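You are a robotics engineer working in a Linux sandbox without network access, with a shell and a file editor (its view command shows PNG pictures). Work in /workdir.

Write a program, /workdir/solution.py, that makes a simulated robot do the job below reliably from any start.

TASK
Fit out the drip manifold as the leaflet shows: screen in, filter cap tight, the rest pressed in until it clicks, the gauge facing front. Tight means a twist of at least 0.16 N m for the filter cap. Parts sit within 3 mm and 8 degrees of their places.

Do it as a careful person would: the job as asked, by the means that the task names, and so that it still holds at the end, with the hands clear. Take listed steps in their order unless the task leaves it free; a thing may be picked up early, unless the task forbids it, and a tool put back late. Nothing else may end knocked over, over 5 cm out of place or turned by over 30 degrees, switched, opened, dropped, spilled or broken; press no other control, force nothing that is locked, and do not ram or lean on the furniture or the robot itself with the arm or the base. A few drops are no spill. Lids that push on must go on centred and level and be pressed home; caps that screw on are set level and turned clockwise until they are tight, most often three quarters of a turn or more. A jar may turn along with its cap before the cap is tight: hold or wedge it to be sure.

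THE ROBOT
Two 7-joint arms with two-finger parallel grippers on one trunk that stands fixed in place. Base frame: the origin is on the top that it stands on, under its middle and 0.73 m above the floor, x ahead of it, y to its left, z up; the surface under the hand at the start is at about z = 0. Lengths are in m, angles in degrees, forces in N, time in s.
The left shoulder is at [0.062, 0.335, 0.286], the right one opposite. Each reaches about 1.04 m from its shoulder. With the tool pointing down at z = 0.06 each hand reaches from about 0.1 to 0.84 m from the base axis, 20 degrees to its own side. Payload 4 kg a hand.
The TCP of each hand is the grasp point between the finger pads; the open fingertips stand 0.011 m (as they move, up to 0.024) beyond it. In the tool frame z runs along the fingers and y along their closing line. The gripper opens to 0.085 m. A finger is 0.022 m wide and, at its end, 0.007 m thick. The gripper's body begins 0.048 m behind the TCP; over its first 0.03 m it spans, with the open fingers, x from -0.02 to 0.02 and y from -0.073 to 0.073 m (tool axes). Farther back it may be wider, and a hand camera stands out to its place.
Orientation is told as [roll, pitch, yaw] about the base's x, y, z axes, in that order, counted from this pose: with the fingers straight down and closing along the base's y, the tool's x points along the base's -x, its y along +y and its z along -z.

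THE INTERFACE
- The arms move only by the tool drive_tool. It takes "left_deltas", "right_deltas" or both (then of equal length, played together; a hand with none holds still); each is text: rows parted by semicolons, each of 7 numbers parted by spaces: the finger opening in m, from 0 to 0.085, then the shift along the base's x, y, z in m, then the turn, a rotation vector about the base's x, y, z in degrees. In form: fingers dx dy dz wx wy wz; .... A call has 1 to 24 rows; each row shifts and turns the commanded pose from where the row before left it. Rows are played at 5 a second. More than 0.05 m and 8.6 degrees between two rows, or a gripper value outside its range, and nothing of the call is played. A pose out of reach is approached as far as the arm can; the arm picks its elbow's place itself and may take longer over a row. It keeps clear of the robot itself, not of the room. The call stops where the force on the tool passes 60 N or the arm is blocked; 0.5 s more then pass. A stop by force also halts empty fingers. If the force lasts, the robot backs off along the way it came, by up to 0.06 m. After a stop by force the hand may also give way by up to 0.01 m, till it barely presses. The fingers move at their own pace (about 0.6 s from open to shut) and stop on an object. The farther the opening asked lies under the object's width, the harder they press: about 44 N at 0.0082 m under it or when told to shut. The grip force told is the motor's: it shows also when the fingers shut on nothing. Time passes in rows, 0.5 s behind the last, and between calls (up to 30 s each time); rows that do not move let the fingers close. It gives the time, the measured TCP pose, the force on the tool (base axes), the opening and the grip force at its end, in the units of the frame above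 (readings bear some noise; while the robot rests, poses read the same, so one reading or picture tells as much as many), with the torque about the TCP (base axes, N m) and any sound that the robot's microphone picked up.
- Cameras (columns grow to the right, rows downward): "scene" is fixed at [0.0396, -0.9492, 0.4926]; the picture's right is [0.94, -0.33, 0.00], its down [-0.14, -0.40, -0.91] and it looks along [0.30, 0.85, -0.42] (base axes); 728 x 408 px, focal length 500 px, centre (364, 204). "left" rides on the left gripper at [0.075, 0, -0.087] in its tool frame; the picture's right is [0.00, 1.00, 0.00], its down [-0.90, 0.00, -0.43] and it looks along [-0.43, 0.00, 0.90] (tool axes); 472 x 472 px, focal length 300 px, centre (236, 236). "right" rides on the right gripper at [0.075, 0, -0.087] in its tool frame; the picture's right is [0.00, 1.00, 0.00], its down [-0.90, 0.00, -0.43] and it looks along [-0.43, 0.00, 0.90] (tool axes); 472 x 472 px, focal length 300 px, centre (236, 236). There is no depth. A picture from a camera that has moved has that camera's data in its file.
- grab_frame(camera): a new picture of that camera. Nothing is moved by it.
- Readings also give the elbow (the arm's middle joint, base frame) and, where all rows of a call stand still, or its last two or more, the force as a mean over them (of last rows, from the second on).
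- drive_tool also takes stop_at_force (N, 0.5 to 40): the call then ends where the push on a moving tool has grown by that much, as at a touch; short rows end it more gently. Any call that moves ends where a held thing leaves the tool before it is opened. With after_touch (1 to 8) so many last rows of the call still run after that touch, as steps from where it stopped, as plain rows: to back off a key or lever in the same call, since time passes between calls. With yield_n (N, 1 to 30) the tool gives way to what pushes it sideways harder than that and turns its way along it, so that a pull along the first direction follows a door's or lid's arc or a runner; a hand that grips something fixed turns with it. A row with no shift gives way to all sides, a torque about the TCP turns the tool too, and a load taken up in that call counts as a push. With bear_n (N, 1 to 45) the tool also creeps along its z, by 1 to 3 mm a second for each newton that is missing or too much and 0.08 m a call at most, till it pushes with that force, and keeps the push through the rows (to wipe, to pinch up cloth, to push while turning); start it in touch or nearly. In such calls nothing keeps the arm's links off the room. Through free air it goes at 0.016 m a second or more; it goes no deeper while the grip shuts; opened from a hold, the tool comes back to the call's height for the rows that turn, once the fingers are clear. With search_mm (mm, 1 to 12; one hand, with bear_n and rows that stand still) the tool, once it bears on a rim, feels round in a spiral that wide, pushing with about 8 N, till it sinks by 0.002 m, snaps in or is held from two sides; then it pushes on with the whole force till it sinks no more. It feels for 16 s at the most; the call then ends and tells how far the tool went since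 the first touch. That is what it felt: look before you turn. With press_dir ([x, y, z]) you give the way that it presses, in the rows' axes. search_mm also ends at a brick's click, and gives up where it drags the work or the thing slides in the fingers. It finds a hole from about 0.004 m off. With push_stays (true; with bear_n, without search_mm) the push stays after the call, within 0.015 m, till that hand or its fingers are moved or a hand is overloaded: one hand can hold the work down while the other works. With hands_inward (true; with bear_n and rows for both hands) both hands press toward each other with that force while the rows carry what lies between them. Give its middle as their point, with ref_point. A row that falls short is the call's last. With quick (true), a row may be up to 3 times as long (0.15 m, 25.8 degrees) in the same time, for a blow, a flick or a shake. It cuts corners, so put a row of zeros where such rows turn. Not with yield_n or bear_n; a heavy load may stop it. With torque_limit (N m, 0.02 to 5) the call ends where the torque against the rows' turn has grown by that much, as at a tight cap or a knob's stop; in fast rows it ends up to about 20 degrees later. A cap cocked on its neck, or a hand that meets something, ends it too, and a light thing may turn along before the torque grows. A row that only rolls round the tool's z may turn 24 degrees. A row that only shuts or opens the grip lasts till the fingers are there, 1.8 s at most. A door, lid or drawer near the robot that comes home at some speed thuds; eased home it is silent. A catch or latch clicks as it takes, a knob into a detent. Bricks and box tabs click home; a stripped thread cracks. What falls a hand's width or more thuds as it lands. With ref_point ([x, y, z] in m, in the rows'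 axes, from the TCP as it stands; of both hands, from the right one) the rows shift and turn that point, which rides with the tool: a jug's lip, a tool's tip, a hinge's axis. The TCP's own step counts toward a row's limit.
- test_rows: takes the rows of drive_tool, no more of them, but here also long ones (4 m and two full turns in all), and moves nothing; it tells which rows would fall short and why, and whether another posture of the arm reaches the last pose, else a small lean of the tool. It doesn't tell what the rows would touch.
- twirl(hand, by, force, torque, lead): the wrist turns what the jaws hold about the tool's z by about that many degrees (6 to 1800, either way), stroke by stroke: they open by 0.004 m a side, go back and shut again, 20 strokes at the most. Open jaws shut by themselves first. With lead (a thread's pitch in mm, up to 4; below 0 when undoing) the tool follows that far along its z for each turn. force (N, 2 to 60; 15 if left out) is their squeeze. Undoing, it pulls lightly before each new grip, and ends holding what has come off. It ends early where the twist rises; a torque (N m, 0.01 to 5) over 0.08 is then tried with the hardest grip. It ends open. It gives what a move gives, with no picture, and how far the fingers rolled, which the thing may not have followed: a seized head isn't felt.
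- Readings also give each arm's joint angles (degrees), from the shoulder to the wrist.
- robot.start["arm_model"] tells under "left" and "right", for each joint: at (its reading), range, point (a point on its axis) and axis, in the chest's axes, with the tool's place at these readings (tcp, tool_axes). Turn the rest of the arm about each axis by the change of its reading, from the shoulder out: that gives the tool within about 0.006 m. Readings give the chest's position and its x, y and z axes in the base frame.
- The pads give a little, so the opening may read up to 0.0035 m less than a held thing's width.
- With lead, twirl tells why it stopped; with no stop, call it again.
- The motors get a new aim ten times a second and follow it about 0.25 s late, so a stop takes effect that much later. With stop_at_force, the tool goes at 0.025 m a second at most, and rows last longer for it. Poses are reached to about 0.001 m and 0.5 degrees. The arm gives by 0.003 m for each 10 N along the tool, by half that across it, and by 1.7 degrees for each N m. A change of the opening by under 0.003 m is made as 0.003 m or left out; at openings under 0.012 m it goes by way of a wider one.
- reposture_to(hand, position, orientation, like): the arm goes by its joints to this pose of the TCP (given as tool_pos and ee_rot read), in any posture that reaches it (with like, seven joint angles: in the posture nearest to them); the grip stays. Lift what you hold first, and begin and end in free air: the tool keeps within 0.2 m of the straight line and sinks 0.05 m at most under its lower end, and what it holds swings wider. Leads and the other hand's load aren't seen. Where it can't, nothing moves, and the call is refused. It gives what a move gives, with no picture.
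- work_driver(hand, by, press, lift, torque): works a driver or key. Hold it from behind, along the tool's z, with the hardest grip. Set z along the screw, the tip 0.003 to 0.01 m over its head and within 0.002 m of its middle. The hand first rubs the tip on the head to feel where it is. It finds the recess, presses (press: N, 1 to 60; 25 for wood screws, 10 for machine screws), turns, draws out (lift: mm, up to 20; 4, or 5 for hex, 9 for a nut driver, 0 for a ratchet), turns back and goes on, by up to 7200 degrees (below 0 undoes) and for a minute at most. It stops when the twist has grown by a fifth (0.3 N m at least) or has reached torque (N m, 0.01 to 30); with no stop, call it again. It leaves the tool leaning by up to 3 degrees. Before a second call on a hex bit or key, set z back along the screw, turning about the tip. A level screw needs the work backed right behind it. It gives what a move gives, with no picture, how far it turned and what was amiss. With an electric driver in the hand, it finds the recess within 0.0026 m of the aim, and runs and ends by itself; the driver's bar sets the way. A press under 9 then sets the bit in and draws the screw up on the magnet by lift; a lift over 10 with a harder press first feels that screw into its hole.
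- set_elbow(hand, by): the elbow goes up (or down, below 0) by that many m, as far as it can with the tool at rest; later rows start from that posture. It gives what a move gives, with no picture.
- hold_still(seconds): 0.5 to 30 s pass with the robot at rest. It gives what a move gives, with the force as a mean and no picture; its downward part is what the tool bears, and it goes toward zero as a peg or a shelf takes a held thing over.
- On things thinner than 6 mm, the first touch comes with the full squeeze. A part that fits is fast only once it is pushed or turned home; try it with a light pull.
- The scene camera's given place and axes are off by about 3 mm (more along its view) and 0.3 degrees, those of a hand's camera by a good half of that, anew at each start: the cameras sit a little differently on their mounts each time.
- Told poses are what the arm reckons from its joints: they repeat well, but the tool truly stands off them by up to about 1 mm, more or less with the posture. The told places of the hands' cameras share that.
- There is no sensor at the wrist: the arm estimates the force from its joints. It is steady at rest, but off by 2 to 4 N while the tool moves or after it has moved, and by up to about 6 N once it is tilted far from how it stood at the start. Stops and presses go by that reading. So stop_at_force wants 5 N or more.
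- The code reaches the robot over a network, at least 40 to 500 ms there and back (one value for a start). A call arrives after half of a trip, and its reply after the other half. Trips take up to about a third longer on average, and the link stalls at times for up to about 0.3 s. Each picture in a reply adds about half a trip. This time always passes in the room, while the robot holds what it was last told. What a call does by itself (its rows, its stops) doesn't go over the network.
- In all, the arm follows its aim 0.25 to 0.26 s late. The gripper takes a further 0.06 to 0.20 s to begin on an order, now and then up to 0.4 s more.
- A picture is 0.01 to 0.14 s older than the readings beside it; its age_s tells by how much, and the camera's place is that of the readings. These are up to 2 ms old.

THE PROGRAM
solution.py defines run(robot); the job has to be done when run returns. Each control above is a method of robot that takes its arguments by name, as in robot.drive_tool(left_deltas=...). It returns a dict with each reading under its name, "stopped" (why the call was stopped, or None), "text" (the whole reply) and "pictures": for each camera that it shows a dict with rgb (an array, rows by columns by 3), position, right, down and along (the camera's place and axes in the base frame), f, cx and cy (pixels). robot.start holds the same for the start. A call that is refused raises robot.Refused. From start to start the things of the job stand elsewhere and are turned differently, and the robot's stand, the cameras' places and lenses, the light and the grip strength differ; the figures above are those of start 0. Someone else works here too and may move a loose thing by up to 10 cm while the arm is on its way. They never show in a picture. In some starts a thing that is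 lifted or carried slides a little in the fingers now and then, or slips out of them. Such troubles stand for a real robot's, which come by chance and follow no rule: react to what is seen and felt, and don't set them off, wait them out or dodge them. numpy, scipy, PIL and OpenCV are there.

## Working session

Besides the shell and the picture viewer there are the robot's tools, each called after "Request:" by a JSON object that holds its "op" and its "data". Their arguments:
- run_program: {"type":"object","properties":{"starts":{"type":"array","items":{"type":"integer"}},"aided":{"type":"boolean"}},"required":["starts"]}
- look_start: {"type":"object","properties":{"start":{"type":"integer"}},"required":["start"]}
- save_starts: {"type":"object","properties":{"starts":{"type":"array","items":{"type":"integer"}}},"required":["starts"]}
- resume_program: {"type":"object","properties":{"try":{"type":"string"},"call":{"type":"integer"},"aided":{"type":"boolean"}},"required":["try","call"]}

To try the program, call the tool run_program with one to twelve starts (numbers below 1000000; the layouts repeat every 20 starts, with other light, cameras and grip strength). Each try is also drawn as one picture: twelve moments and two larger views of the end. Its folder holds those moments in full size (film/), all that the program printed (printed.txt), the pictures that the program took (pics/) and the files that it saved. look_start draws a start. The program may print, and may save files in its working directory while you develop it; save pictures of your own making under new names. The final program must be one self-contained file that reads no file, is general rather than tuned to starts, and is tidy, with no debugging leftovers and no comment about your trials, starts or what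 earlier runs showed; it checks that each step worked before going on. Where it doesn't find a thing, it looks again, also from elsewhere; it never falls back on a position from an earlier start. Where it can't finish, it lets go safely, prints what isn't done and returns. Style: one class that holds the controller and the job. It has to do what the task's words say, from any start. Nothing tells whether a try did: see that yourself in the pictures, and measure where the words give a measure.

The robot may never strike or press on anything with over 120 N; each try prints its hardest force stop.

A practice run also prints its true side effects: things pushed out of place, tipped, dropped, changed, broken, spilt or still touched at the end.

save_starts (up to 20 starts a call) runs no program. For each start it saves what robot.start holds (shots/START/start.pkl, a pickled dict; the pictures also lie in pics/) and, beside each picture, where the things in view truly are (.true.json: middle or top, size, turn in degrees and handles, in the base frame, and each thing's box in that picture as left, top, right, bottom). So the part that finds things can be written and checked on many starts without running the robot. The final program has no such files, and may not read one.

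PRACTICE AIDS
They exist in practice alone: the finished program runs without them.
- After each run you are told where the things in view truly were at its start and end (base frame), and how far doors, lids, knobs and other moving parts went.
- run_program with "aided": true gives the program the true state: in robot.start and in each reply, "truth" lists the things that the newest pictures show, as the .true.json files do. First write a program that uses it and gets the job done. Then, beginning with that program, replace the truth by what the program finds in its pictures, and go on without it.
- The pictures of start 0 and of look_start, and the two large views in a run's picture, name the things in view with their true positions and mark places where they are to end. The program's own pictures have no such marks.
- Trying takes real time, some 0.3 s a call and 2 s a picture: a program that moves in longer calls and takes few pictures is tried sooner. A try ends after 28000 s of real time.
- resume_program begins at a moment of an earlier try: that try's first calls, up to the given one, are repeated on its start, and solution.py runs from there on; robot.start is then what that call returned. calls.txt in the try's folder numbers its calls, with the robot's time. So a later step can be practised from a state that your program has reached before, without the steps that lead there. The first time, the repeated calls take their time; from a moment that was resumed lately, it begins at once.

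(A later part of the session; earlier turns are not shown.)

```bash
cd /workdir; wc -l dev/src/*.py; ls
```

```text
  114 dev/src/a_geometry.py
  119 dev/src/b_models.py
   77 dev/src/c_arm.py
  396 dev/src/d_vision.py
  145 dev/src/e_plan.py
  853 dev/src/f_job.py
 1704 total
dev
pics
runs
shots
solution.py
start0
tmp
```

```bash
cd /workdir; cat dev/src/a_geometry.py dev/src/b_models.py dev/src/c_arm.py
```

```text
"""Fits out the drip manifold as its leaflet shows.

Lengths are in mm and angles in degrees; metres appear only in the calls to the robot.
Things are found by fitting models made of convex solids to the hand cameras' pictures.
"""
from contextlib import suppress
from functools import lru_cache
from itertools import product
from types import SimpleNamespace as Bag

import cv2
import numpy as np
from scipy.spatial import ConvexHull
from scipy.spatial.transform import Rotation

X, Y, UP = np.eye(3)
DOWN = np.diag([-1., 1., -1.])


# ---------------------------------------------------------------- geometry

def unit(vector):
    return vector / np.linalg.norm(vector, axis=-1, keepdims=True)


def turn(vector):
    return Rotation.from_rotvec(vector, degrees=True).as_matrix()


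def about(axis, angle):
    return turn(np.multiply.outer(angle, axis))


def turn_vector(matrix):
    return Rotation.from_matrix(matrix).as_rotvec(degrees=True)


def frame(rotation=np.eye(3), position=(0, 0, 0)):
    """One or many 4 x 4 poses."""
    pose = np.zeros(np.broadcast_shapes(np.shape(rotation)[:-2], np.shape(position)[:-1]) + (4, 4))
    pose[..., :3, :3], pose[..., :3, 3], pose[..., 3, 3] = rotation, position, 1
    return pose


def shifted(pose, shift):
    return frame(pose[..., :3, :3], pose[..., :3, 3] + shift)


def carry(pose, points):
    return points @ np.swapaxes(pose[..., :3, :3], -1, -2) + pose[..., None, :3, 3]


def gap(a, b):
    """Distance and angle between two poses."""
    return np.linalg.norm(a[:3, 3] - b[:3, 3]), np.linalg.norm(turn_vector(a[:3, :3] @ b[:3, :3].T))


def close(a, b, distance, angle):
    return np.less(gap(a, b), (distance, angle)).all()


def solid(tone, points):
    points = np.array(points, float)
    return Bag(tone=tone, points=points, planes=np.unique(ConvexHull(points).equations.round(6), axis=0))


def block(tone, x, y, z):
    return solid(tone, list(product(x, y, z)))


def prism(corners, top):
    return solid('', [(*corner, z) for corner in corners for z in (0, top)])


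def rounded(tone, x, y, z, radius):
    """A block with rounded edges."""
    corners = np.array(list(product(*(np.array([x, y, z]) + (radius, -radius)))))
    signs, ways = np.array(list(product((-1, 1), repeat=3))), unit(np.vstack([np.eye(3), 1 - np.eye(3)]))
    return solid(tone, np.vstack([corners + radius * signs * way for way in ways]))


def turned(tone, profile, at=(0, 0), axis='z', sides=24):
    """A solid of revolution from (height, radius) pairs."""
    ring = np.arange(sides) * 2 * np.pi / sides
    points = np.array([(at[0] + r * np.cos(a), at[1] + r * np.sin(a), h) for h, r in profile for a in ring])
    return solid(tone, points[:, {'x': [2, 0, 1], 'y': [0, 2, 1], 'z': [0, 1, 2]}[axis]])


def rod(tone, span, radius, at=(0, 0), axis='z', sides=24):
    return turned(tone, [(h, radius) for h in span], at, axis, sides)


def bore(top, radius, at):
    return rod('hole', (top, top + .1), radius, at, sides=16)


def placed(solids, pose):
    inverse = np.linalg.inv(pose)
    clouds = [carry(pose, s.points) for s in solids]
    return [Bag(tone=s.tone, points=c, planes=s.planes @ inverse, top=round(c[:, 2].max()))
            for s, c in zip(solids, clouds)]


def skin(solids, step):
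    """Points on the solids' faces, about a step apart."""
    points = []
    for s in solids:
        for a, b, c in s.points[ConvexHull(s.points).simplices]:
            n = int(max(np.linalg.norm([a - b, b - c, c - a], axis=1)) / step * 2) + 1
            points += [a + (b - a) * i / n + (c - a) * j / n for i in range(n + 1) for j in range(n + 1 - i)]
    points = np.vstack([s.points for s in solids] + [points])
    return points[np.unique((points / step).round(), axis=0, return_index=True)[1]]


# ---------------------------------------------------------------- the things of the job

COLOURS = dict(black=(50, 48, 48), grey=(82, 82, 82), plate=(164, 164, 164), white=(205, 202, 195),
               orange=(205, 110, 60), red=(200, 50, 42), blue=(60, 100, 190), green=(45, 140, 60),
               yellow=(205, 155, 35), mesh=(140, 140, 140), wood=(165, 133, 95), hole=(25, 25, 25),
               mat=(126, 142, 141))

MAT_TOP, RACK_TOP, PORT_TOP, TALLEST_PART = 9, 24, 67, 78
RACK_HOLES = list(product((-100, -20), (-255.5, -302.5, -349.5, -396.5)))
BOARD = ([block('mat', (-170, 170), (-430, 430), (0, MAT_TOP)), block('wood', (0, 40), (230, 290), (MAT_TOP, RACK_TOP))]
         + [block('wood', (x - 14, x + 14), (-411, -241), (MAT_TOP, RACK_TOP)) for x in (-100, -20)]
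         + [bore(RACK_TOP, 3.5, at) for at in RACK_HOLES])

# The bench round the board, in the board's frame: wall, window and cloth.
BENCH = [block('', (370, 600), (-900, 900), (0, 900)), block('', (-700, 600), (612, 1000), (0, 900)),
         prism([(48, -503), (10, -540), (-100, -580), (-162, -560), (-157, -465), (-40, -433)], 10),
         prism([(44, -500), (14, -534), (-100, -576), (-162, -560), (-157, -515), (-140, -472), (-42, -440)], 30),
         prism([(16, -504), (-82, -566), (-156, -552), (-152, -518), (-110, -486), (-48, -462)], 55)]
MAT, TABLE = np.array([170, 430]), np.array([[-425, -600], [375, 600]])

# The leaflet, from the middle of its foot: the sheet, steps that cover its slope, and what lies behind its pictures.
SHEET = [solid('white', [(z * .578 + x, y, z) for x in (0, 3) for y in (-210, 210) for z in (0, 275)])]
SLOPE = ([block('', (z * .578 - 4.5, 180), (-217, 217), (0, z + 3)) for z in range(0, 45, 3)]
         + [block('', (z * .578 - 8, 180), (-232, 232), (0, z + 15)) for z in range(45, 280, 15)])
PICTURES = [solid('', [(x, y, z) for y in (-210, 210) for x, z in ((16, 0), (170, 0), (170, 280), (152, 280))])]

# What the hands keep out of until the board has been seen, in the base frame.
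UNEXPLORED = [block('', (100, 700), (-700, 700), (0, 110)), block('', (620, 900), (-900, 900), (0, 900)),
              block('', (-400, 900), (520, 1000), (0, 900))]

# The manifold's x runs from the inlet to the outlets, its y to its back; z counts from the table.
PORTS = [(x, y) for y in (35, -35) for x in (62, 100, 138, 176)]
MANIFOLD = ([block('plate', (-199.6, 199.2), (-64.3, 64.3), (17.8, 18.3)),
             rod('orange', (-200, -178), 7.8, (0, 44), 'x', 16),
             rod('grey', (-178, 38), 11.35, (0, 44), 'x', 16),
             rod('grey', (-46, 46), 12.9, (30, 44), 'y', 16),
             rod('grey', (-156, -124), 14.3, (0, 44), 'x', 16),
             rod('grey', (50, 64), 9, (-140, 0), sides=16),
             block('yellow', (-144.5, -135.5), (-2.45, 2.45), (64, 74)),
             rod('grey', (18.5, 67.6), 23.8, (-78, 0)), rod('grey', (67.6, 76.3), 21.2, (-78, 0)),
             bore(76.3, 16.4, (-78, 0)),
             rod('yellow', (53, 68), 9, (-12, 0), sides=16), bore(68, 5.6, (-12, 0))]
            + [rod('grey', span, radius, (y, 44), 'x', 16)
               for y in (35, -35) for span, radius in (((38, 186), 11.35), ((186, 198), 13.4))]
            + [rod('white', (54, PORT_TOP), 7.75, at, sides=16) for at in PORTS]
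            + [bore(PORT_TOP, 3.2, at) for at in PORTS])
BRACKETS = [block('', (x - 4, x + 4), (y - 14, y + 14), (18, 44))
            for x, y in [(-166, 0), *product((81, 157), (35, -35))]]

UPRIGHT, LYING, LYING_OVER, INVERTED = about(X, [0., 90., -90., 180.])


def part(solids, key, rests, spins, holds, seat, racked=None, topples=()):
    """A kind of part, with its z pointing up when it is fitted.

    key: the solid by whose colour it is spotted; rests: (turn, height of the middle) as it may stand or lie;
    spins: how many turns about z leave it alike; holds: (closing axis, z of the grip point, how far the fingertips
    reach past it, use); seat: the height of its middle when fitted, and where it first meets the manifold;
    racked: the height of its middle where it may stand in a hole of the board; topples: (turn, height of the middle)
    from which it falls onto its handier side when it is let go.
    """
    return Bag(solids=solids, key=solids[key], rests=rests, spins=frame(about(UP, np.arange(spins) * 360. / spins)),
               round=spins > 2, barbed=spins > 2 and racked is not None, holds=holds, seat=seat[0], entry=seat[1],
               racked=racked, topples=list(topples), points=np.vstack([s.points for s in solids]))


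def skew_holds(z, depth):
    """Holds for getting a small lying part out of a tight spot."""
    return [(about(X, angle) @ Y, z, depth, 'shift' if angle == 90 else 'free')
            for angle in range(-75, 91, 15) if angle]


def dripper(colour):
    return part([turned('black', [(-17, 1.8), (-15, 2.8), (-7, 2.8)], sides=12), rod('black', (-7, -2), 9.4),
                 turned(colour, [(-2, 9.5), (7.3, 9.5), (9.3, 7.5)]),
                 turned(colour, [(9.3, 3), (14, 3), (17, 1.9)], sides=12)],
                key=2, rests=[(LYING, 9.5)], spins=24, seat=(74, 84), racked=30,
                holds=[(Y, 3, 7.5, 'fit'), *skew_holds(0, 6.5)])


KINDS = {
    'screen': part([rod('red', (-31, -23), 15), rod('mesh', (-23, 23), 14.5),
                    turned('red', [(23, 15.1), (29.5, 15.1), (31, 13.6)])],
                   key=2, rests=[(UPRIGHT, 31), (LYING, 15)], spins=24, seat=(60, 107.3),
                   holds=[(Y, 26, 7, 'fit'), (Y, 10, 11, 'shift')]),
    'cap': part([turned('black', [(-16, 26.1), (11.7, 26.2), (14, 24.5), (16, 15)])],
                key=0, rests=[(UPRIGHT, 16), (LYING, 26), (INVERTED, 16)], spins=24, seat=(83, 91),
                holds=[(Y, 2, 7, 'screw'), (Y, 0, 11, 'shift')]),
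    'handle': part([block('red', (-8.5, 8.5), (-7.4, 7.4), (-10, 2.5)),
                    rounded('red', (-8.6, 8.6), (-7.4, 7.4), (2, 8.6), 1.8),
                    rounded('red', (-26, 26), (-3, 3), (-6.8, 10), 2.1)],
                   key=0, rests=[(UPRIGHT, 10), (LYING, 7.5), (INVERTED, 10)], spins=2, seat=(74, 84),
                   holds=[(Y, -1, 6, 'fit'), (X, 6, 6, 'shift'), (X, -4.5, 6.5, 'shift'), (UP, 0, 6.2, 'shift'),
                          *((about(Y, angle) @ UP, 0, 6.2, 'free') for angle in (-30, -15, 15, 30))]),
    'gauge': part([turned('black', [(-8.9, 20.9), (6.5, 20.9), (8.9, 19.2)], (0, 10.9), 'y'),
                   rod('white', (-9, -8.9), 18.7, (0, 10.9), 'y'),
                   rod('yellow', (-15, -9), 4.3, sides=12), rod('yellow', (-21, -15), 6.8, sides=12),
                   turned('yellow', [(-32, 2.7), (-30, 3.6), (-21, 3.6)], sides=12)],
                  key=0, rests=[(LYING, 9), (LYING_OVER, 9)], spins=1, seat=(88, 100),
                  holds=[(Y, 14, 10, 'fit'), (X, 11, 7.3, 'fit'), (UP, 0, 6, 'shift'),
                         *((about(Y, angle) @ X, 11, 7, 'free') for angle in (-50, -25, 25, 50))],
                  racked=45, topples=[(about(X, 12), 32)]),
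    'blue': dripper('blue'), 'green': dripper('green'), 'yellow': dripper('yellow'),
    'stopper': part([turned('black', [(-12.5, 1.8), (-10.5, 2.8), (-2.3, 2.8)], sides=12),
                     turned('black', [(-2.3, 8.15), (9.3, 8.15), (12.5, 6.3)])],
                    key=1, rests=[(LYING, 8), (INVERTED, 12.5)], spins=24, seat=(69.5, 79.5), racked=26,
                    holds=[(Y, 7.5, 6.3, 'fit'), (Y, 4, 6.3, 'shift'), (Y, -2, 6.8, 'shift'), *skew_holds(3, 5.8)]),
}

DRIPPERS = 'yellow', 'blue', 'green'

# The leaflet's steps: their parts and places on the manifold. The gauge's dial looks along -y, to the front.
STEPS = [[('screen', (-78, 0))], [('cap', (-78, 0))], [('handle', (-140, 0))], [('gauge', (-12, 0))],
         list(zip(('yellow', 'blue', 'green', 'stopper'), PORTS[:4])),
         list(zip(('blue', 'green', 'stopper', 'yellow'), PORTS[4:]))]
SEATS = [seat for step in STEPS for seat in step]

# What has to be in place first: the cap shuts the screen in, and the fingers need room to turn it.
AFTER = dict(cap='screen', handle='cap', gauge='cap')

# ---------------------------------------------------------------- the robot

UPPER_ARM, FOREARM, HAND = 420.9, 314.3, 309.5
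SHOULDER = {'left': np.array([60, 330, 285.8]), 'right': np.array([60, -330, 285.8])}
SIDE, OTHER = {'left': 1, 'right': -1}, {'left': 'right', 'right': 'left'}
OPEN, SHUT = 85, 3
LENS, GAZE = np.array([75, 0, -87]), np.array([-.431, 0, .902])
TRUNK = [block('', (-100, 90), (-60, 60), (0, 900))] + [rod('', (0, 900), 50, at[:2]) for at in SHOULDER.values()]

# Azimuth toward the arm's own side, shoulder, elbow and the wrist's three joints: limits, and the easy range.
LIMITS = np.array([[-110, 8, 25, -135, -110, -152], [125, 100, 142.5, 135, 110, 152]])
EASY = np.array([[-80, 14, 50, -90, 12, -125], [100, 85, 130, 90, 98, 125]])


def postures(hand, poses):
    """The joint angles for tool poses with the elbow up, for both ways that the wrist may bend."""
    wrist = poses[..., :3, 3] - HAND * poses[..., :3, 2] - SHOULDER[hand]
    reach = np.linalg.norm(wrist, axis=-1)
    elbow = np.arccos(np.clip((reach ** 2 - UPPER_ARM ** 2 - FOREARM ** 2) / (2 * UPPER_ARM * FOREARM), -1, 1))
    slant = np.arccos(wrist[..., 2] / reach)
    shoulder = slant - np.arctan2(FOREARM * np.sin(elbow), UPPER_ARM + FOREARM * np.cos(elbow))
    azimuth = np.arctan2(wrist[..., 1], wrist[..., 0])
    m = about(Y, -np.degrees(shoulder + elbow)) @ about(UP, -np.degrees(azimuth)) @ poses[..., :3, :3] @ about(UP, 180)
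    return np.degrees([np.stack([azimuth * SIDE[hand], shoulder, elbow,
                                 np.arctan2(way * m[..., 1, 2], way * m[..., 0, 2]),
                                 way * np.arccos(np.clip(m[..., 2, 2], -1, 1)),
                                 np.arctan2(way * m[..., 2, 1], -way * m[..., 2, 0])], -1) for way in (1, -1)])


def arm_at(hand, joints):
    """The elbow's place and the tool's pose for joint angles."""
    azimuth, shoulder, elbow, roll, bend, spin = joints.T
    upper = about(UP, azimuth * SIDE[hand]) @ about(Y, shoulder)
    fore = upper @ about(Y, elbow)
    tool = fore @ about(UP, roll) @ about(Y, bend) @ about(UP, spin + 180)
    joint = SHOULDER[hand] + UPPER_ARM * upper[..., 2]
    return joint, frame(tool, joint + FOREARM * fore[..., 2] + HAND * tool[..., 2])


def distance_to_arm(hand, pose, others):
    """How far the other hand, at each of some poses, keeps from the middle line of an arm with its tool at a pose."""
    elbow, wrist = arm_at(hand, postures(hand, pose)[0])[0], pose[:3, 3] - HAND * pose[:3, 2]
    arm = np.vstack([np.linspace(a, b, 4) for a, b in ((elbow, SHOULDER[hand]), (elbow, wrist), (wrist, pose[:3, 3]))])
    return np.linalg.norm(carry(others, np.outer((-100, -200, -HAND), UP))[:, :, None] - arm, axis=-1).min((1, 2))


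def strain(joints):
    """0 for an easy posture, about 1 more for each joint at its limit, infinite beyond."""
    excess = np.maximum(((joints[..., None, :] - EASY) / (LIMITS - EASY)).max(-2), 0)
    singular = (abs(joints[..., 4]) < 12) & (abs(joints[..., 3]) > 25)
    return np.where((excess.max(-1) > 1) | singular, np.inf, excess.sum(-1) + 1.5 * (joints[..., 4] < 0))


def fingertip(opening):
    """How far the fingertips stand beyond the TCP."""
    return 24.3 - 57.15 + np.sqrt(57.15 ** 2 - (opening / 2 - 5.6) ** 2)


def gripper(opening):
    """The gripper's solids in the tool frame: fingers, their links, and the body with the camera."""
    tip, inner = fingertip(opening), opening / 2

    def pair(half, outline):
        return [solid('black', [(x, side * y, z) for x in (-half, half) for y, z in outline]) for side in (-1, 1)]

    fingers = (pair(11, list(product((inner, inner + 7), (tip - 38, tip))))
               + pair(7, [(inner + 7, tip - 5), (inner + 13, tip - 8), (inner + 15, tip - 38), (inner + 7, tip - 38)]))
    links = (pair(13.5, [(inner + 4, tip - 34), (inner + 16, tip - 32), (inner + 33, tip - 42),
                         (63 + opening / 7, -75), (38, -95)])
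             + pair(19.5, [(inner + 2, tip - 44), (inner + 19, tip - 44), (24, -70), (6, -60)]))
    body = [block('black', (-20, 20), (-40, 40), (-98, -52)), rod('', (-230, -92), 38, sides=12),
            block('', (-56, -30), (-20, 20), (-120, -82)), block('', (62, 100), (-22, 22), (-116, -82)),
            block('', (36, 88), (-45, 45), (-165, -142)), rod('', (-360, -230), 50, sides=12)]
    return fingers, links, body
```

```bash
cd /workdir; cat dev/src/d_vision.py
```

```text
# ---------------------------------------------------------------- seeing

def tints(image):
    """Redness and blueness against green, whatever the brightness."""
    logs = np.log(image + 12.)
    return logs[..., 0] - logs[..., 1], logs[..., 2] - logs[..., 1]


def white_balance(rgb, grey):
    """The gains that give the mat, the largest teal thing in view, its colour; grey masks something neutral."""
    pixels = rgb.reshape(-1, 3).astype('f4')
    cast = rgb[grey & (rgb.max(2) < 200)].mean(0)
    r, b = tints(pixels * cast[1] / cast)
    mat = (abs(r + .145) < .08) & (abs(b - .03) < .09) & (pixels[:, 1] > 70)
    if mat.mean() < .1:
        return None
    for _ in range(3):
        mat = (np.hypot(r - np.median(r[mat]), b - np.median(b[mat])) < .04) & (pixels[:, 1] > 70)
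    return (COLOURS['mat'] / np.median(pixels[mat], axis=0)).astype('f4')


def tone_maps(image):
    """For each tone, how much each pixel looks like it, from -1 to 1."""
    soft = cv2.GaussianBlur(image, (0, 0), .7)
    (r, b), bright = tints(soft), soft.mean(2)
    chroma, gloom = np.hypot(r, b), np.maximum(50 - bright, 0) * .006
    tests = dict(red=[(r + b / 2 - .5) / .12], blue=[(b - .35) / .07], green=[(-r - b - .7) / .25],
                 yellow=[(-b - .68) / .15, (.3 - abs(r - .25)) / .1],
                 black=[(r + b + .035 + gloom) / .02, (.1 + gloom - chroma) / .03, (100 - bright) / 12],
                 white=[(bright - 105) / 20, (.16 - chroma) / .03, (r + .03) / .02],
                 mat=[(-r - .06) / .03, (.1 - abs(b)) / .03], metal=[(.055 - chroma) / .02])
    return {tone: np.clip(np.min(test, axis=0), -1, 1).astype('f4') for tone, test in tests.items()}


def project(view, points):
    local = (points - view.eye) @ view.axes.T
    return local[..., :2] / np.maximum(local[..., 2:], 1) * view.focal + view.centre


def rays(view, pixels):
    return np.c_[(pixels - view.centre) / view.focal, np.ones(len(pixels))] @ view.axes


def sample(image, pixels):
    pixels = pixels.astype('f4')
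    return cv2.remap(image, pixels[..., 0], pixels[..., 1], cv2.INTER_LINEAR)


def in_sight(view, pixels):
    column, row = np.clip(pixels.round(), 0, np.subtract(view.free.shape[::-1], 1)).astype(int).T
    return view.free[row, column] > .5


def paint(solids, pose, view, corner=(0, 0), shape=None):
    """A picture of the solids' numbers, counted from 1."""
    canvas = np.zeros(shape or view.image.shape[:2], np.uint8)
    clouds = [carry(pose, s.points) for s in solids]
    for i in np.argsort([-np.linalg.norm(c.mean(0) - view.eye) for c in clouds]):
        if ((clouds[i] - view.eye) @ view.axes[2]).max() > 10:
            hull = cv2.convexHull(((project(view, clouds[i]) - corner) * 8).round().astype('i4'))
            cv2.fillConvexPoly(canvas, hull, int(i) + 1, shift=3)
    return canvas


def of_tone(canvas, solids, tone):
    return np.array([0] + [s.tone == tone for s in solids], 'f4')[canvas]


def grown(mask, pixels):
    return cv2.dilate(mask.astype('u1'), np.ones((2 * pixels + 1,) * 2, 'u1')) > 0


def nearest_solid(solids, eye, directions):
    """Which solid each ray meets first; len(solids) for none."""
    depth = np.full((len(solids) + 1, len(directions)), np.inf)
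    depth[-1] = 1e6
    directions = unit(directions)
    for i, s in enumerate(solids):
        middle = s.points.mean(0) - eye
        radius = np.linalg.norm(s.points - eye - middle, axis=1).max()
        near = np.flatnonzero(middle @ middle - (directions @ middle) ** 2 < radius ** 2)
        slope = directions[near] @ s.planes[:, :3].T + 1e-12
        t = -(s.planes[:, :3] @ eye + s.planes[:, 3]) / slope
        entry, leave = np.where(slope < 0, t, -np.inf).max(1), np.where(slope > 0, t, np.inf).min(1)
        depth[i, near] = np.where((entry < leave) & (entry > 0), entry, np.inf)
    return depth.argmin(0)


def in_range(view, points, solids, farthest=500, flattest=.5):
    """Whether each point is near, seen from above and not hidden by some solids."""
    sight = points - view.eye
    return ((np.linalg.norm(sight, axis=1) < farthest) & (unit(sight)[:, 2] < -flattest)
            & (nearest_solid(solids, view.eye, sight) == len(solids)))


def shows_well(view, points, solids):
    """Whether a small thing at each point would be plain to see and whole in the picture."""
    whole = [in_sight(view, project(view, points + 15 * way)) for way in (X, -X, Y, -Y)]
    return in_range(view, points, solids, 420, .6) & np.all(whole, axis=0)


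def outline(solids, view, step, hidden_by=()):
    """Visible points where a solid's silhouette borders on another tone: points, picture normals, tones."""
    found = [np.zeros((0, 6))]
    for i, s in enumerate(solids):
        if ((s.points - view.eye) @ view.axes[2]).min() > 15:
            pixels = project(view, s.points)
            a = cv2.convexHull(pixels.astype('f4'), returnPoints=False)[:, 0]
            b = np.roll(a, -1)
            side = pixels[b] - pixels[a]
            length = np.linalg.norm(side, axis=1) + 1e-9
            ends = np.r_[0, np.cumsum(length)]
            along = np.arange(step / 2, ends[-1], step)
            j = np.searchsorted(ends, along) - 1
            share = ((along - ends[j]) / length[j])[:, None]
            found.append(np.c_[s.points[a[j]] * (1 - share) + s.points[b[j]] * share,
                               side[j, 1] / length[j], -side[j, 0] / length[j], np.full(len(j), i)])
    found = np.vstack(found)
    found = found[in_sight(view, project(view, found[:, :3]))]
    points, normals, own = found[:, :3], found[:, 3:5], found[:, 5].astype(int)
    pixels = project(view, points)
    inside = nearest_solid([*solids, *hidden_by], view.eye, rays(view, pixels - .1 * normals)).clip(0, len(solids))
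    outside = nearest_solid(solids, view.eye, rays(view, pixels + normals))
    tones = np.array([s.tone for s in solids] + [''])
    keep = (inside == own) & (tones[inside] != tones[outside])
    return points[keep], normals[keep], tones[inside[keep]], tones[outside[keep]]


def find_edges(view, pixels, normals, inside, outside, reach):
    """The offset along each normal to the edge between the two tones, and how clear that edge is."""
    offsets = np.arange(-reach - 1.5, reach + 1.6, .5)
    spots = (pixels[:, None] + offsets[:, None] * normals[:, None]).astype('f4')
    profile = cv2.remap(view.image, spots[..., 0], spots[..., 1], cv2.INTER_CUBIC, borderMode=cv2.BORDER_REPLICATE)
    beyond = np.array([COLOURS.get(tone, seen) for tone, seen in zip(outside, profile[:, -3:].mean(1))])
    level = (profile * unit(np.array([COLOURS[tone] for tone in inside]) - beyond + 1e-6)[:, None]).sum(2)
    drop = level[:, :-2] - level[:, 2:]
    j = drop[:, 1:-1].argmax(1) + 1
    before, peak, after = (drop[np.arange(len(j)), j + k] for k in (-1, 0, 1))
    weight = np.where((peak >= before) & (peak >= after) & (peak > 5), np.minimum(peak / 25, 1), 0)
    between = np.clip((before - after) / np.minimum(before - 2 * peak + after, -1e-6), -1, 1)
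    return offsets[j + 1] + .25 * between, weight


def adjusted(view, lens):
    """The view with its camera shifted and turned in the camera's own axes."""
    return Bag(**{**vars(view), 'eye': view.eye + lens[:3] @ view.axes, 'axes': turn(lens[3:]).T @ view.axes})


def fit(solids, pose, views, spread, reaches, axes=np.eye(3), wobble=.4, lens_spread=1e-3, step=2., hidden_by=(),
        all_ways=False):
    """Fits a thing's outline to the edges in some views.

    spread tells how far the pose may be off (three shifts and three turns, in the given axes), wobble how far each
    view's place, and lens_spread each hand's camera. Gives the pose, the share of each view's outline that lies on
    an edge (with all_ways: in the direction where that is least), and each hand's camera correction.
    """
    hands = list(SIDE)
    sigma = np.r_[spread, np.tile(lens_spread * np.array([1.5, 1.5, 1.5, .2, .2, .2]), 2),
                  np.full(3 * len(views), wobble + 1e-3)]
    state, start = np.zeros(len(sigma)), pose
    for reach in reaches:
        model, rows, errors, weights, support = placed(solids, pose), [np.zeros((0, len(sigma)))], [], [], []
        for i, view in enumerate(views):
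            lens, own = 6 + 6 * hands.index(view.hand), 18 + 3 * i
            view = adjusted(view, state[lens:lens + 6])
            view.eye = view.eye + state[own:own + 3]
            points, normals, inside, outside = outline(model, view, step, hidden_by)
            if len(points) < 8:
                support.append(np.nan)
                continue
            error, weight = find_edges(view, project(view, points), normals, inside, outside, reach)
            local = (points - view.eye) @ view.axes.T
            slope = np.c_[normals, -(normals * local[:, :2]).sum(1) / local[:, 2]] * view.focal / local[:, 2:]
            world = slope @ view.axes
            row = np.zeros((len(points), len(sigma)))
            row[:, :6] = np.c_[world @ axes, np.radians(np.cross(points - pose[:3, 3], world)) @ axes]
            row[:, lens:lens + 6] = -np.c_[slope, np.radians(np.cross(local, slope))]
            row[:, own:own + 3] = -world
            rows.append(row), errors.extend(error), weights.extend(weight)
            matched = (weight > 0) & (abs(error) < 1)
            ways = about(UP, np.arange(0, 180, 15))[:, :2, 0]
            shares = (normals @ ways.T) ** 2 if all_ways else np.ones((len(points), 1))
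            support.append((matched @ shares / (shares.sum(0) + 1e-9)).min())
        rows, errors, change = np.vstack(rows), np.array(errors), np.zeros(len(sigma))
        for _ in range(4):
            weight = np.square(weights) / (1 + ((errors - rows @ change) / (reach / 3)) ** 2)
            change = np.linalg.solve(rows.T @ (rows * weight[:, None]) + np.diag(sigma ** -2.),
                                     rows.T @ (errors * weight) - state / sigma ** 2)
        state += change
        pose = frame(turn(axes @ state[3:6]) @ start[:3, :3], start[:3, 3] + axes @ state[:3])
    return pose, np.array(support), dict(zip(hands, state[6:18].reshape(2, 6)))


def top_view(views, tone, height, cell=4):
    """A tone as seen from above at some height, each spot taken from the view that looks down on it most steeply."""
    x, y = np.meshgrid(np.arange(-100, 800, cell), np.arange(-800, 800, cell))
    spots = np.stack([x, y, np.full(x.shape, height)], -1)
    merged, best = np.zeros(x.shape, 'f4'), np.zeros(x.shape)
    for view in views:
        pixels = project(view, spots)
        steep = unit(view.eye - spots)[..., 2] * (sample(view.free, pixels) > .5)
        merged, best = np.where(steep > best, sample(view.tones[tone], pixels), merged), np.maximum(steep, best)
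    return merged, spots


def find_plate(views, tone, half, height, yaws, farthest=np.inf, cell=4):
    """How well a rectangle of some tone matches, and where; what lies beyond the farthest x doesn't count."""
    merged, spots = top_view(views, tone, height, cell)
    merged[spots[..., 0] > farthest] = 0
    size = [max(abs(about(UP, yaws)[:, k, :2]) @ half) // cell + 6 for k in (0, 1)]
    grid = np.stack(np.meshgrid(*(np.arange(-n, n + 1) * cell for n in size)), -1)
    best = (-np.inf, None)
    for yaw in yaws:
        outside = (abs(grid @ about(UP, yaw)[:2, :2]) - half).max(-1)
        pattern = ((outside < 0) * 1. - ((outside > 4) & (outside < 20))).astype('f4')
        score = cv2.filter2D(merged, -1, pattern, borderType=cv2.BORDER_CONSTANT) / abs(pattern).sum()
        if score.max() > best[0]:
            best = score.max(), frame(about(UP, yaw), spots.reshape(-1, 3)[score.argmax()] * (1, 1, 0))
    return best


def on_level(view, pixel, height):
    ray = rays(view, np.reshape(pixel, (1, 2)))[0]
    return view.eye + ray * (height - view.eye[2]) / min(ray[2], -.05)


def grounds(supports, point, slack=5):
    """The heights of the flat things that may be under a point."""
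    beyond = {s.top: np.inf for s in supports}
    for s in supports:
        beyond[s.top] = min(beyond[s.top], (s.planes[abs(s.planes[:, 2]) < .5] @ np.r_[point, 1]).max())
    lowest = max([top for top in beyond if beyond[top] < -slack], default=0)
    return [lowest] + [top for top in beyond if top > lowest and beyond[top] < slack]


def likeness(solids, pose, view):
    """How well the pixels well inside a thing show its tones, from -1 to 1, and the pixels that it covers."""
    canvas, votes = paint(solids, pose, view) * (view.free > 0), []
    for tone in {s.tone for s in solids} & set(view.tones):
        votes.extend(view.tones[tone][cv2.erode(of_tone(canvas, solids, tone), np.ones((3, 3), 'u1')) > 0])
    return (np.mean(votes) if len(votes) > 25 else np.nan), canvas > 0


def blobs(view, kind, taken):
    """Middles of the patches that have the colour and about the size of the kind's key solid."""
    patch = (cv2.GaussianBlur(view.tones[kind.key.tone], (0, 0), 1) > 0) & (view.free > 0) & ~taken
    depth = cv2.distanceTransform(patch.astype('u1'), cv2.DIST_L2, 5)
    half = np.ptp(kind.key.points, axis=0) / 2
    rows, columns = np.nonzero((depth >= cv2.dilate(depth, np.ones((5, 5), 'u1'))) & (depth > 2))
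    found = []
    for i in np.argsort(-depth[rows, columns]):
        pixel = np.array([columns[i], rows[i]], float)
        scale = view.focal / ((on_level(view, pixel, 20) - view.eye) @ view.axes[2])
        if all(np.linalg.norm(pixel - other) > 1.2 * half.max() * scale for other in found):
            if .55 * half.min() < depth[rows[i], columns[i]] / scale < 1.6 * half.max():
                found.append(pixel)
    return found


def ways_to_rest(kind, place, supports):
    """The (turn, height of the middle) with which a part may rest; place gives its spot for a turn and a height."""
    if kind.racked and grounds(supports, place(UPRIGHT, kind.racked)) == [RACK_TOP]:
        ways = [(UPRIGHT, kind.racked)]
    else:
        ways = []
    return ways + [(rest, z + height) for rest, height in kind.rests for z in {0} | {s.top for s in supports}
                   if z in grounds(supports, place(rest, z + height)) and not (ways and rest[2, 2] < -.9)]


def guesses(view, kind, pixel, supports):
    """The poses in which a resting part would best cover the patch at a pixel."""
    key, found = kind.key.points.mean(0), []
    for rest, height in ways_to_rest(kind, lambda rest, z: on_level(view, pixel, z + (rest @ key)[2]), supports):
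        middle = on_level(view, pixel, height + (rest @ key)[2])
        scale = view.focal / ((middle - view.eye) @ view.axes[2])
        half, play = int(np.linalg.norm(kind.points - key, axis=1).max() * scale * 1.15) + 2, int(8 * scale)
        side = 2 * (half + play) + 1
        crops = {s.tone: cv2.getRectSubPix(view.tones[s.tone], (side, side), tuple(pixel))
                 for s in kind.solids if s.tone in view.tones}
        ring = []
        for yaw in [0.] if kind.round and abs(rest[2, 2]) > .9 else np.arange(0, 360, 15.):
            rotation = about(UP, yaw) @ rest
            pose = frame(rotation, middle - rotation @ key)
            canvas = paint(kind.solids, pose, view, pixel - half, (2 * half + 1,) * 2)
            score = sum(cv2.matchTemplate(crop, of_tone(canvas, kind.solids, tone), cv2.TM_CCORR)
                        for tone, crop in crops.items())
            _, top, _, at = cv2.minMaxLoc(score)
            ring.append((top, frame(rotation, on_level(view, pixel + at - play, middle[2]) - rotation @ key)))
        found += [ring[i] for i in range(len(ring))
                  if ring[i][0] >= max(1, ring[i - 1][0], ring[(i + 1) % len(ring)][0])]
    found.sort(key=lambda guess: -guess[0])
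    return [pose for score, pose in found[:5] if score > .7 * found[0][0]]


def levelled(kind, pose):
    """The same pose of a round part, spun so that its y axis is level."""
    axis = pose[:3, 2]
    if not kind.round or abs(axis[2]) > .999:
        return pose
    side = unit(np.cross(UP, axis))
    return frame(np.c_[np.cross(side, axis), side, axis], pose[:3, 3])


def settle(kind, pose, views, supports):
    """Fits a loose part as resting flat on its support, unless it is seen to lean."""
    pose, support, _ = fit(kind.solids, pose, views, (4, 4, 1.5, 10, 10, 12), (5, 3, 2, 2),
                           step=1.5, hidden_by=supports)
    key = kind.key.points.mean(0)
    for rest, height in ways_to_rest(kind, lambda rest, z: pose[:3, 3], supports):
        up = pose[:3, :3] @ rest[2]
        if kind.round and abs(rest[2, 2]) < .1:
            up = unit(UP - pose[:3, 2] * pose[2, 2] + 1e-9)
        lean, rise = (40, 6) if rest is UPRIGHT and height == kind.racked else (13, 3)
        if up[2] > np.cos(np.radians(lean)) and abs(pose[2, 3] - height) < rise:
            rotation = turn(np.degrees(np.arccos(min(up[2], 1))) * unit(np.cross(up, UP) + 1e-9)) @ pose[:3, :3]
            flat = frame(rotation, np.r_[(pose[:3, 3] + (pose[:3, :3] - rotation) @ key)[:2], height])
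            flat, firm, _ = fit(kind.solids, flat, views, (3, 3, .2, .3, .3, 8), (3, 2), step=1.5, hidden_by=supports)
            if up[2] > np.cos(np.radians(5)) or np.nansum(firm - support) > -.06 * len(views):
                pose, support = frame(flat[:3, :3], np.r_[flat[:2, 3], height]), firm
                break
    sunk = min(grounds(supports, pose[:3, 3])) - carry(pose, kind.points)[:, 2].min()
    return levelled(kind, shifted(pose, np.clip(sunk, 0, 2) * (sunk < 7) * UP)), support


def fit_held(kind, expected, closing, view):
    """The pose of a part that may have slid and tipped between the pads, and the share of its outline that fits.

    Its distance from the camera can't be told as well as it is known, so it is left as expected.
    """
    sight = unit(expected[:3, 3] - view.eye)
    axes, tries = np.c_[np.cross(closing, sight), closing, sight], []
    for slide, tip in product((0, -2.5, 2.5, -5, 5, -8, 8, -11, 11), (0., -12., 12.)):
        start = frame(about(closing, tip) @ expected[:3, :3], expected[:3, 3] + slide * axes[:, 0])
        pose, support, _ = fit(kind.solids, start, [view], (1.2, .5, .1, .5, 3, .5), (4, 2, 2), axes,
                               wobble=0, step=1.5)
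        tries.append((np.nan_to_num(support[0]) - np.dot((.015, .008), gap(pose, expected)), pose, support[0]))
    return max(tries, key=lambda one: one[0])[1:]


def hollowness(pose, views):
    """How much the end of the cap that is taken for its mouth is seen to be hollow (above 0) or closed."""
    spokes, total = about(UP, np.arange(0, 360, 10.)) @ X, 0
    for view in views:
        rim, inside = (project(view, carry(pose, radius * spokes - 15 * UP)) for radius in (23.8, 17))
        facing = unit(pose[:3, 3] - 15 * pose[:3, 2] - view.eye) @ pose[:3, 2]
        if facing > .3 and in_sight(view, rim).mean() > .8:
            rim, inside = (sample(view.image, pixels[None, in_sight(view, rim)]).mean(2) for pixels in (rim, inside))
            total += facing * np.clip((.62 - np.percentile(inside, 15) / np.median(rim)) / .2, -1, 1)
    return total


def right_way_round(pose, views, expected, supports):
    """The cap's pose with its mouth at the end that looks hollow, or else where it was last known to be."""
    flipped = pose @ frame(INVERTED)
    earlier = sum(thing.pose[:3, 2] @ pose[:3, 2] for thing in expected if thing.name == 'cap')
    if hollowness(pose, views) - hollowness(flipped, views) + .25 * earlier < 0:
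        return settle(KINDS['cap'], flipped, views, supports)[0]
    return pose


def find_parts(views, names, expected, known, supports, within):
    """The loose parts in some views.

    expected: parts as they were last seen; known: solids that are no parts; within: tells whether a place counts.
    """
    taken = [grown(paint(known, frame(), view), 2) for view in views]
    found = []
    for name in names:
        kind, tried = KINDS[name], []
        for view, mask in zip(views, taken):
            spots = [pixel for pixel in blobs(view, kind, mask)
                     if within(point := on_level(view, pixel, 20)) and in_range(view, point[None], TRUNK)]
            earlier = [thing.pose for thing in expected if thing.name == name
                       and within(thing.pose[:3, 3]) and shows_well(view, thing.pose[None, :3, 3], TRUNK)]
            for guess in earlier + [guess for pixel in spots for guess in guesses(view, kind, pixel, supports)]:
                if any(close(guess, other, 3, 10) for other in tried):
                    continue
                tried.append(guess)
                pose, edges = settle(kind, guess, views, supports)
                tones, covers = zip(*(likeness(kind.solids, pose, other) for other in views))
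                areas = np.array([cover.sum() for cover in covers]) * np.isfinite(tones) * np.isfinite(edges)
                if areas.any() and any(in_sight(other, project(other, pose[None, :3, 3])) for other in views):
                    tone, edge = (np.nansum(areas * np.array(x)) / areas.sum() for x in (tones, edges))
                    brightness = np.median(np.vstack([other.image[cover] for other, cover in zip(views, covers)]))
                    if tone > .2 and edge > .5 and tone + edge > 1.1 and (name != 'stopper' or brightness < 68):
                        found.append(Bag(name=name, pose=pose, tone=tone, edge=edge, covers=covers,
                                         weight=(1 + tone) * edge * np.sqrt(areas.sum())))
    parts = []
    for thing in sorted(found, key=lambda thing: -thing.weight):
        shared = sum((cover & mask).sum() for cover, mask in zip(thing.covers, taken))
        if shared < .5 * sum(cover.sum() for cover in thing.covers):
            taken = [mask | cover for cover, mask in zip(thing.covers, taken)]
            parts.append(thing)
            if thing.name == 'cap':
                thing.pose = right_way_round(thing.pose, views, expected, supports)
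    return parts
```

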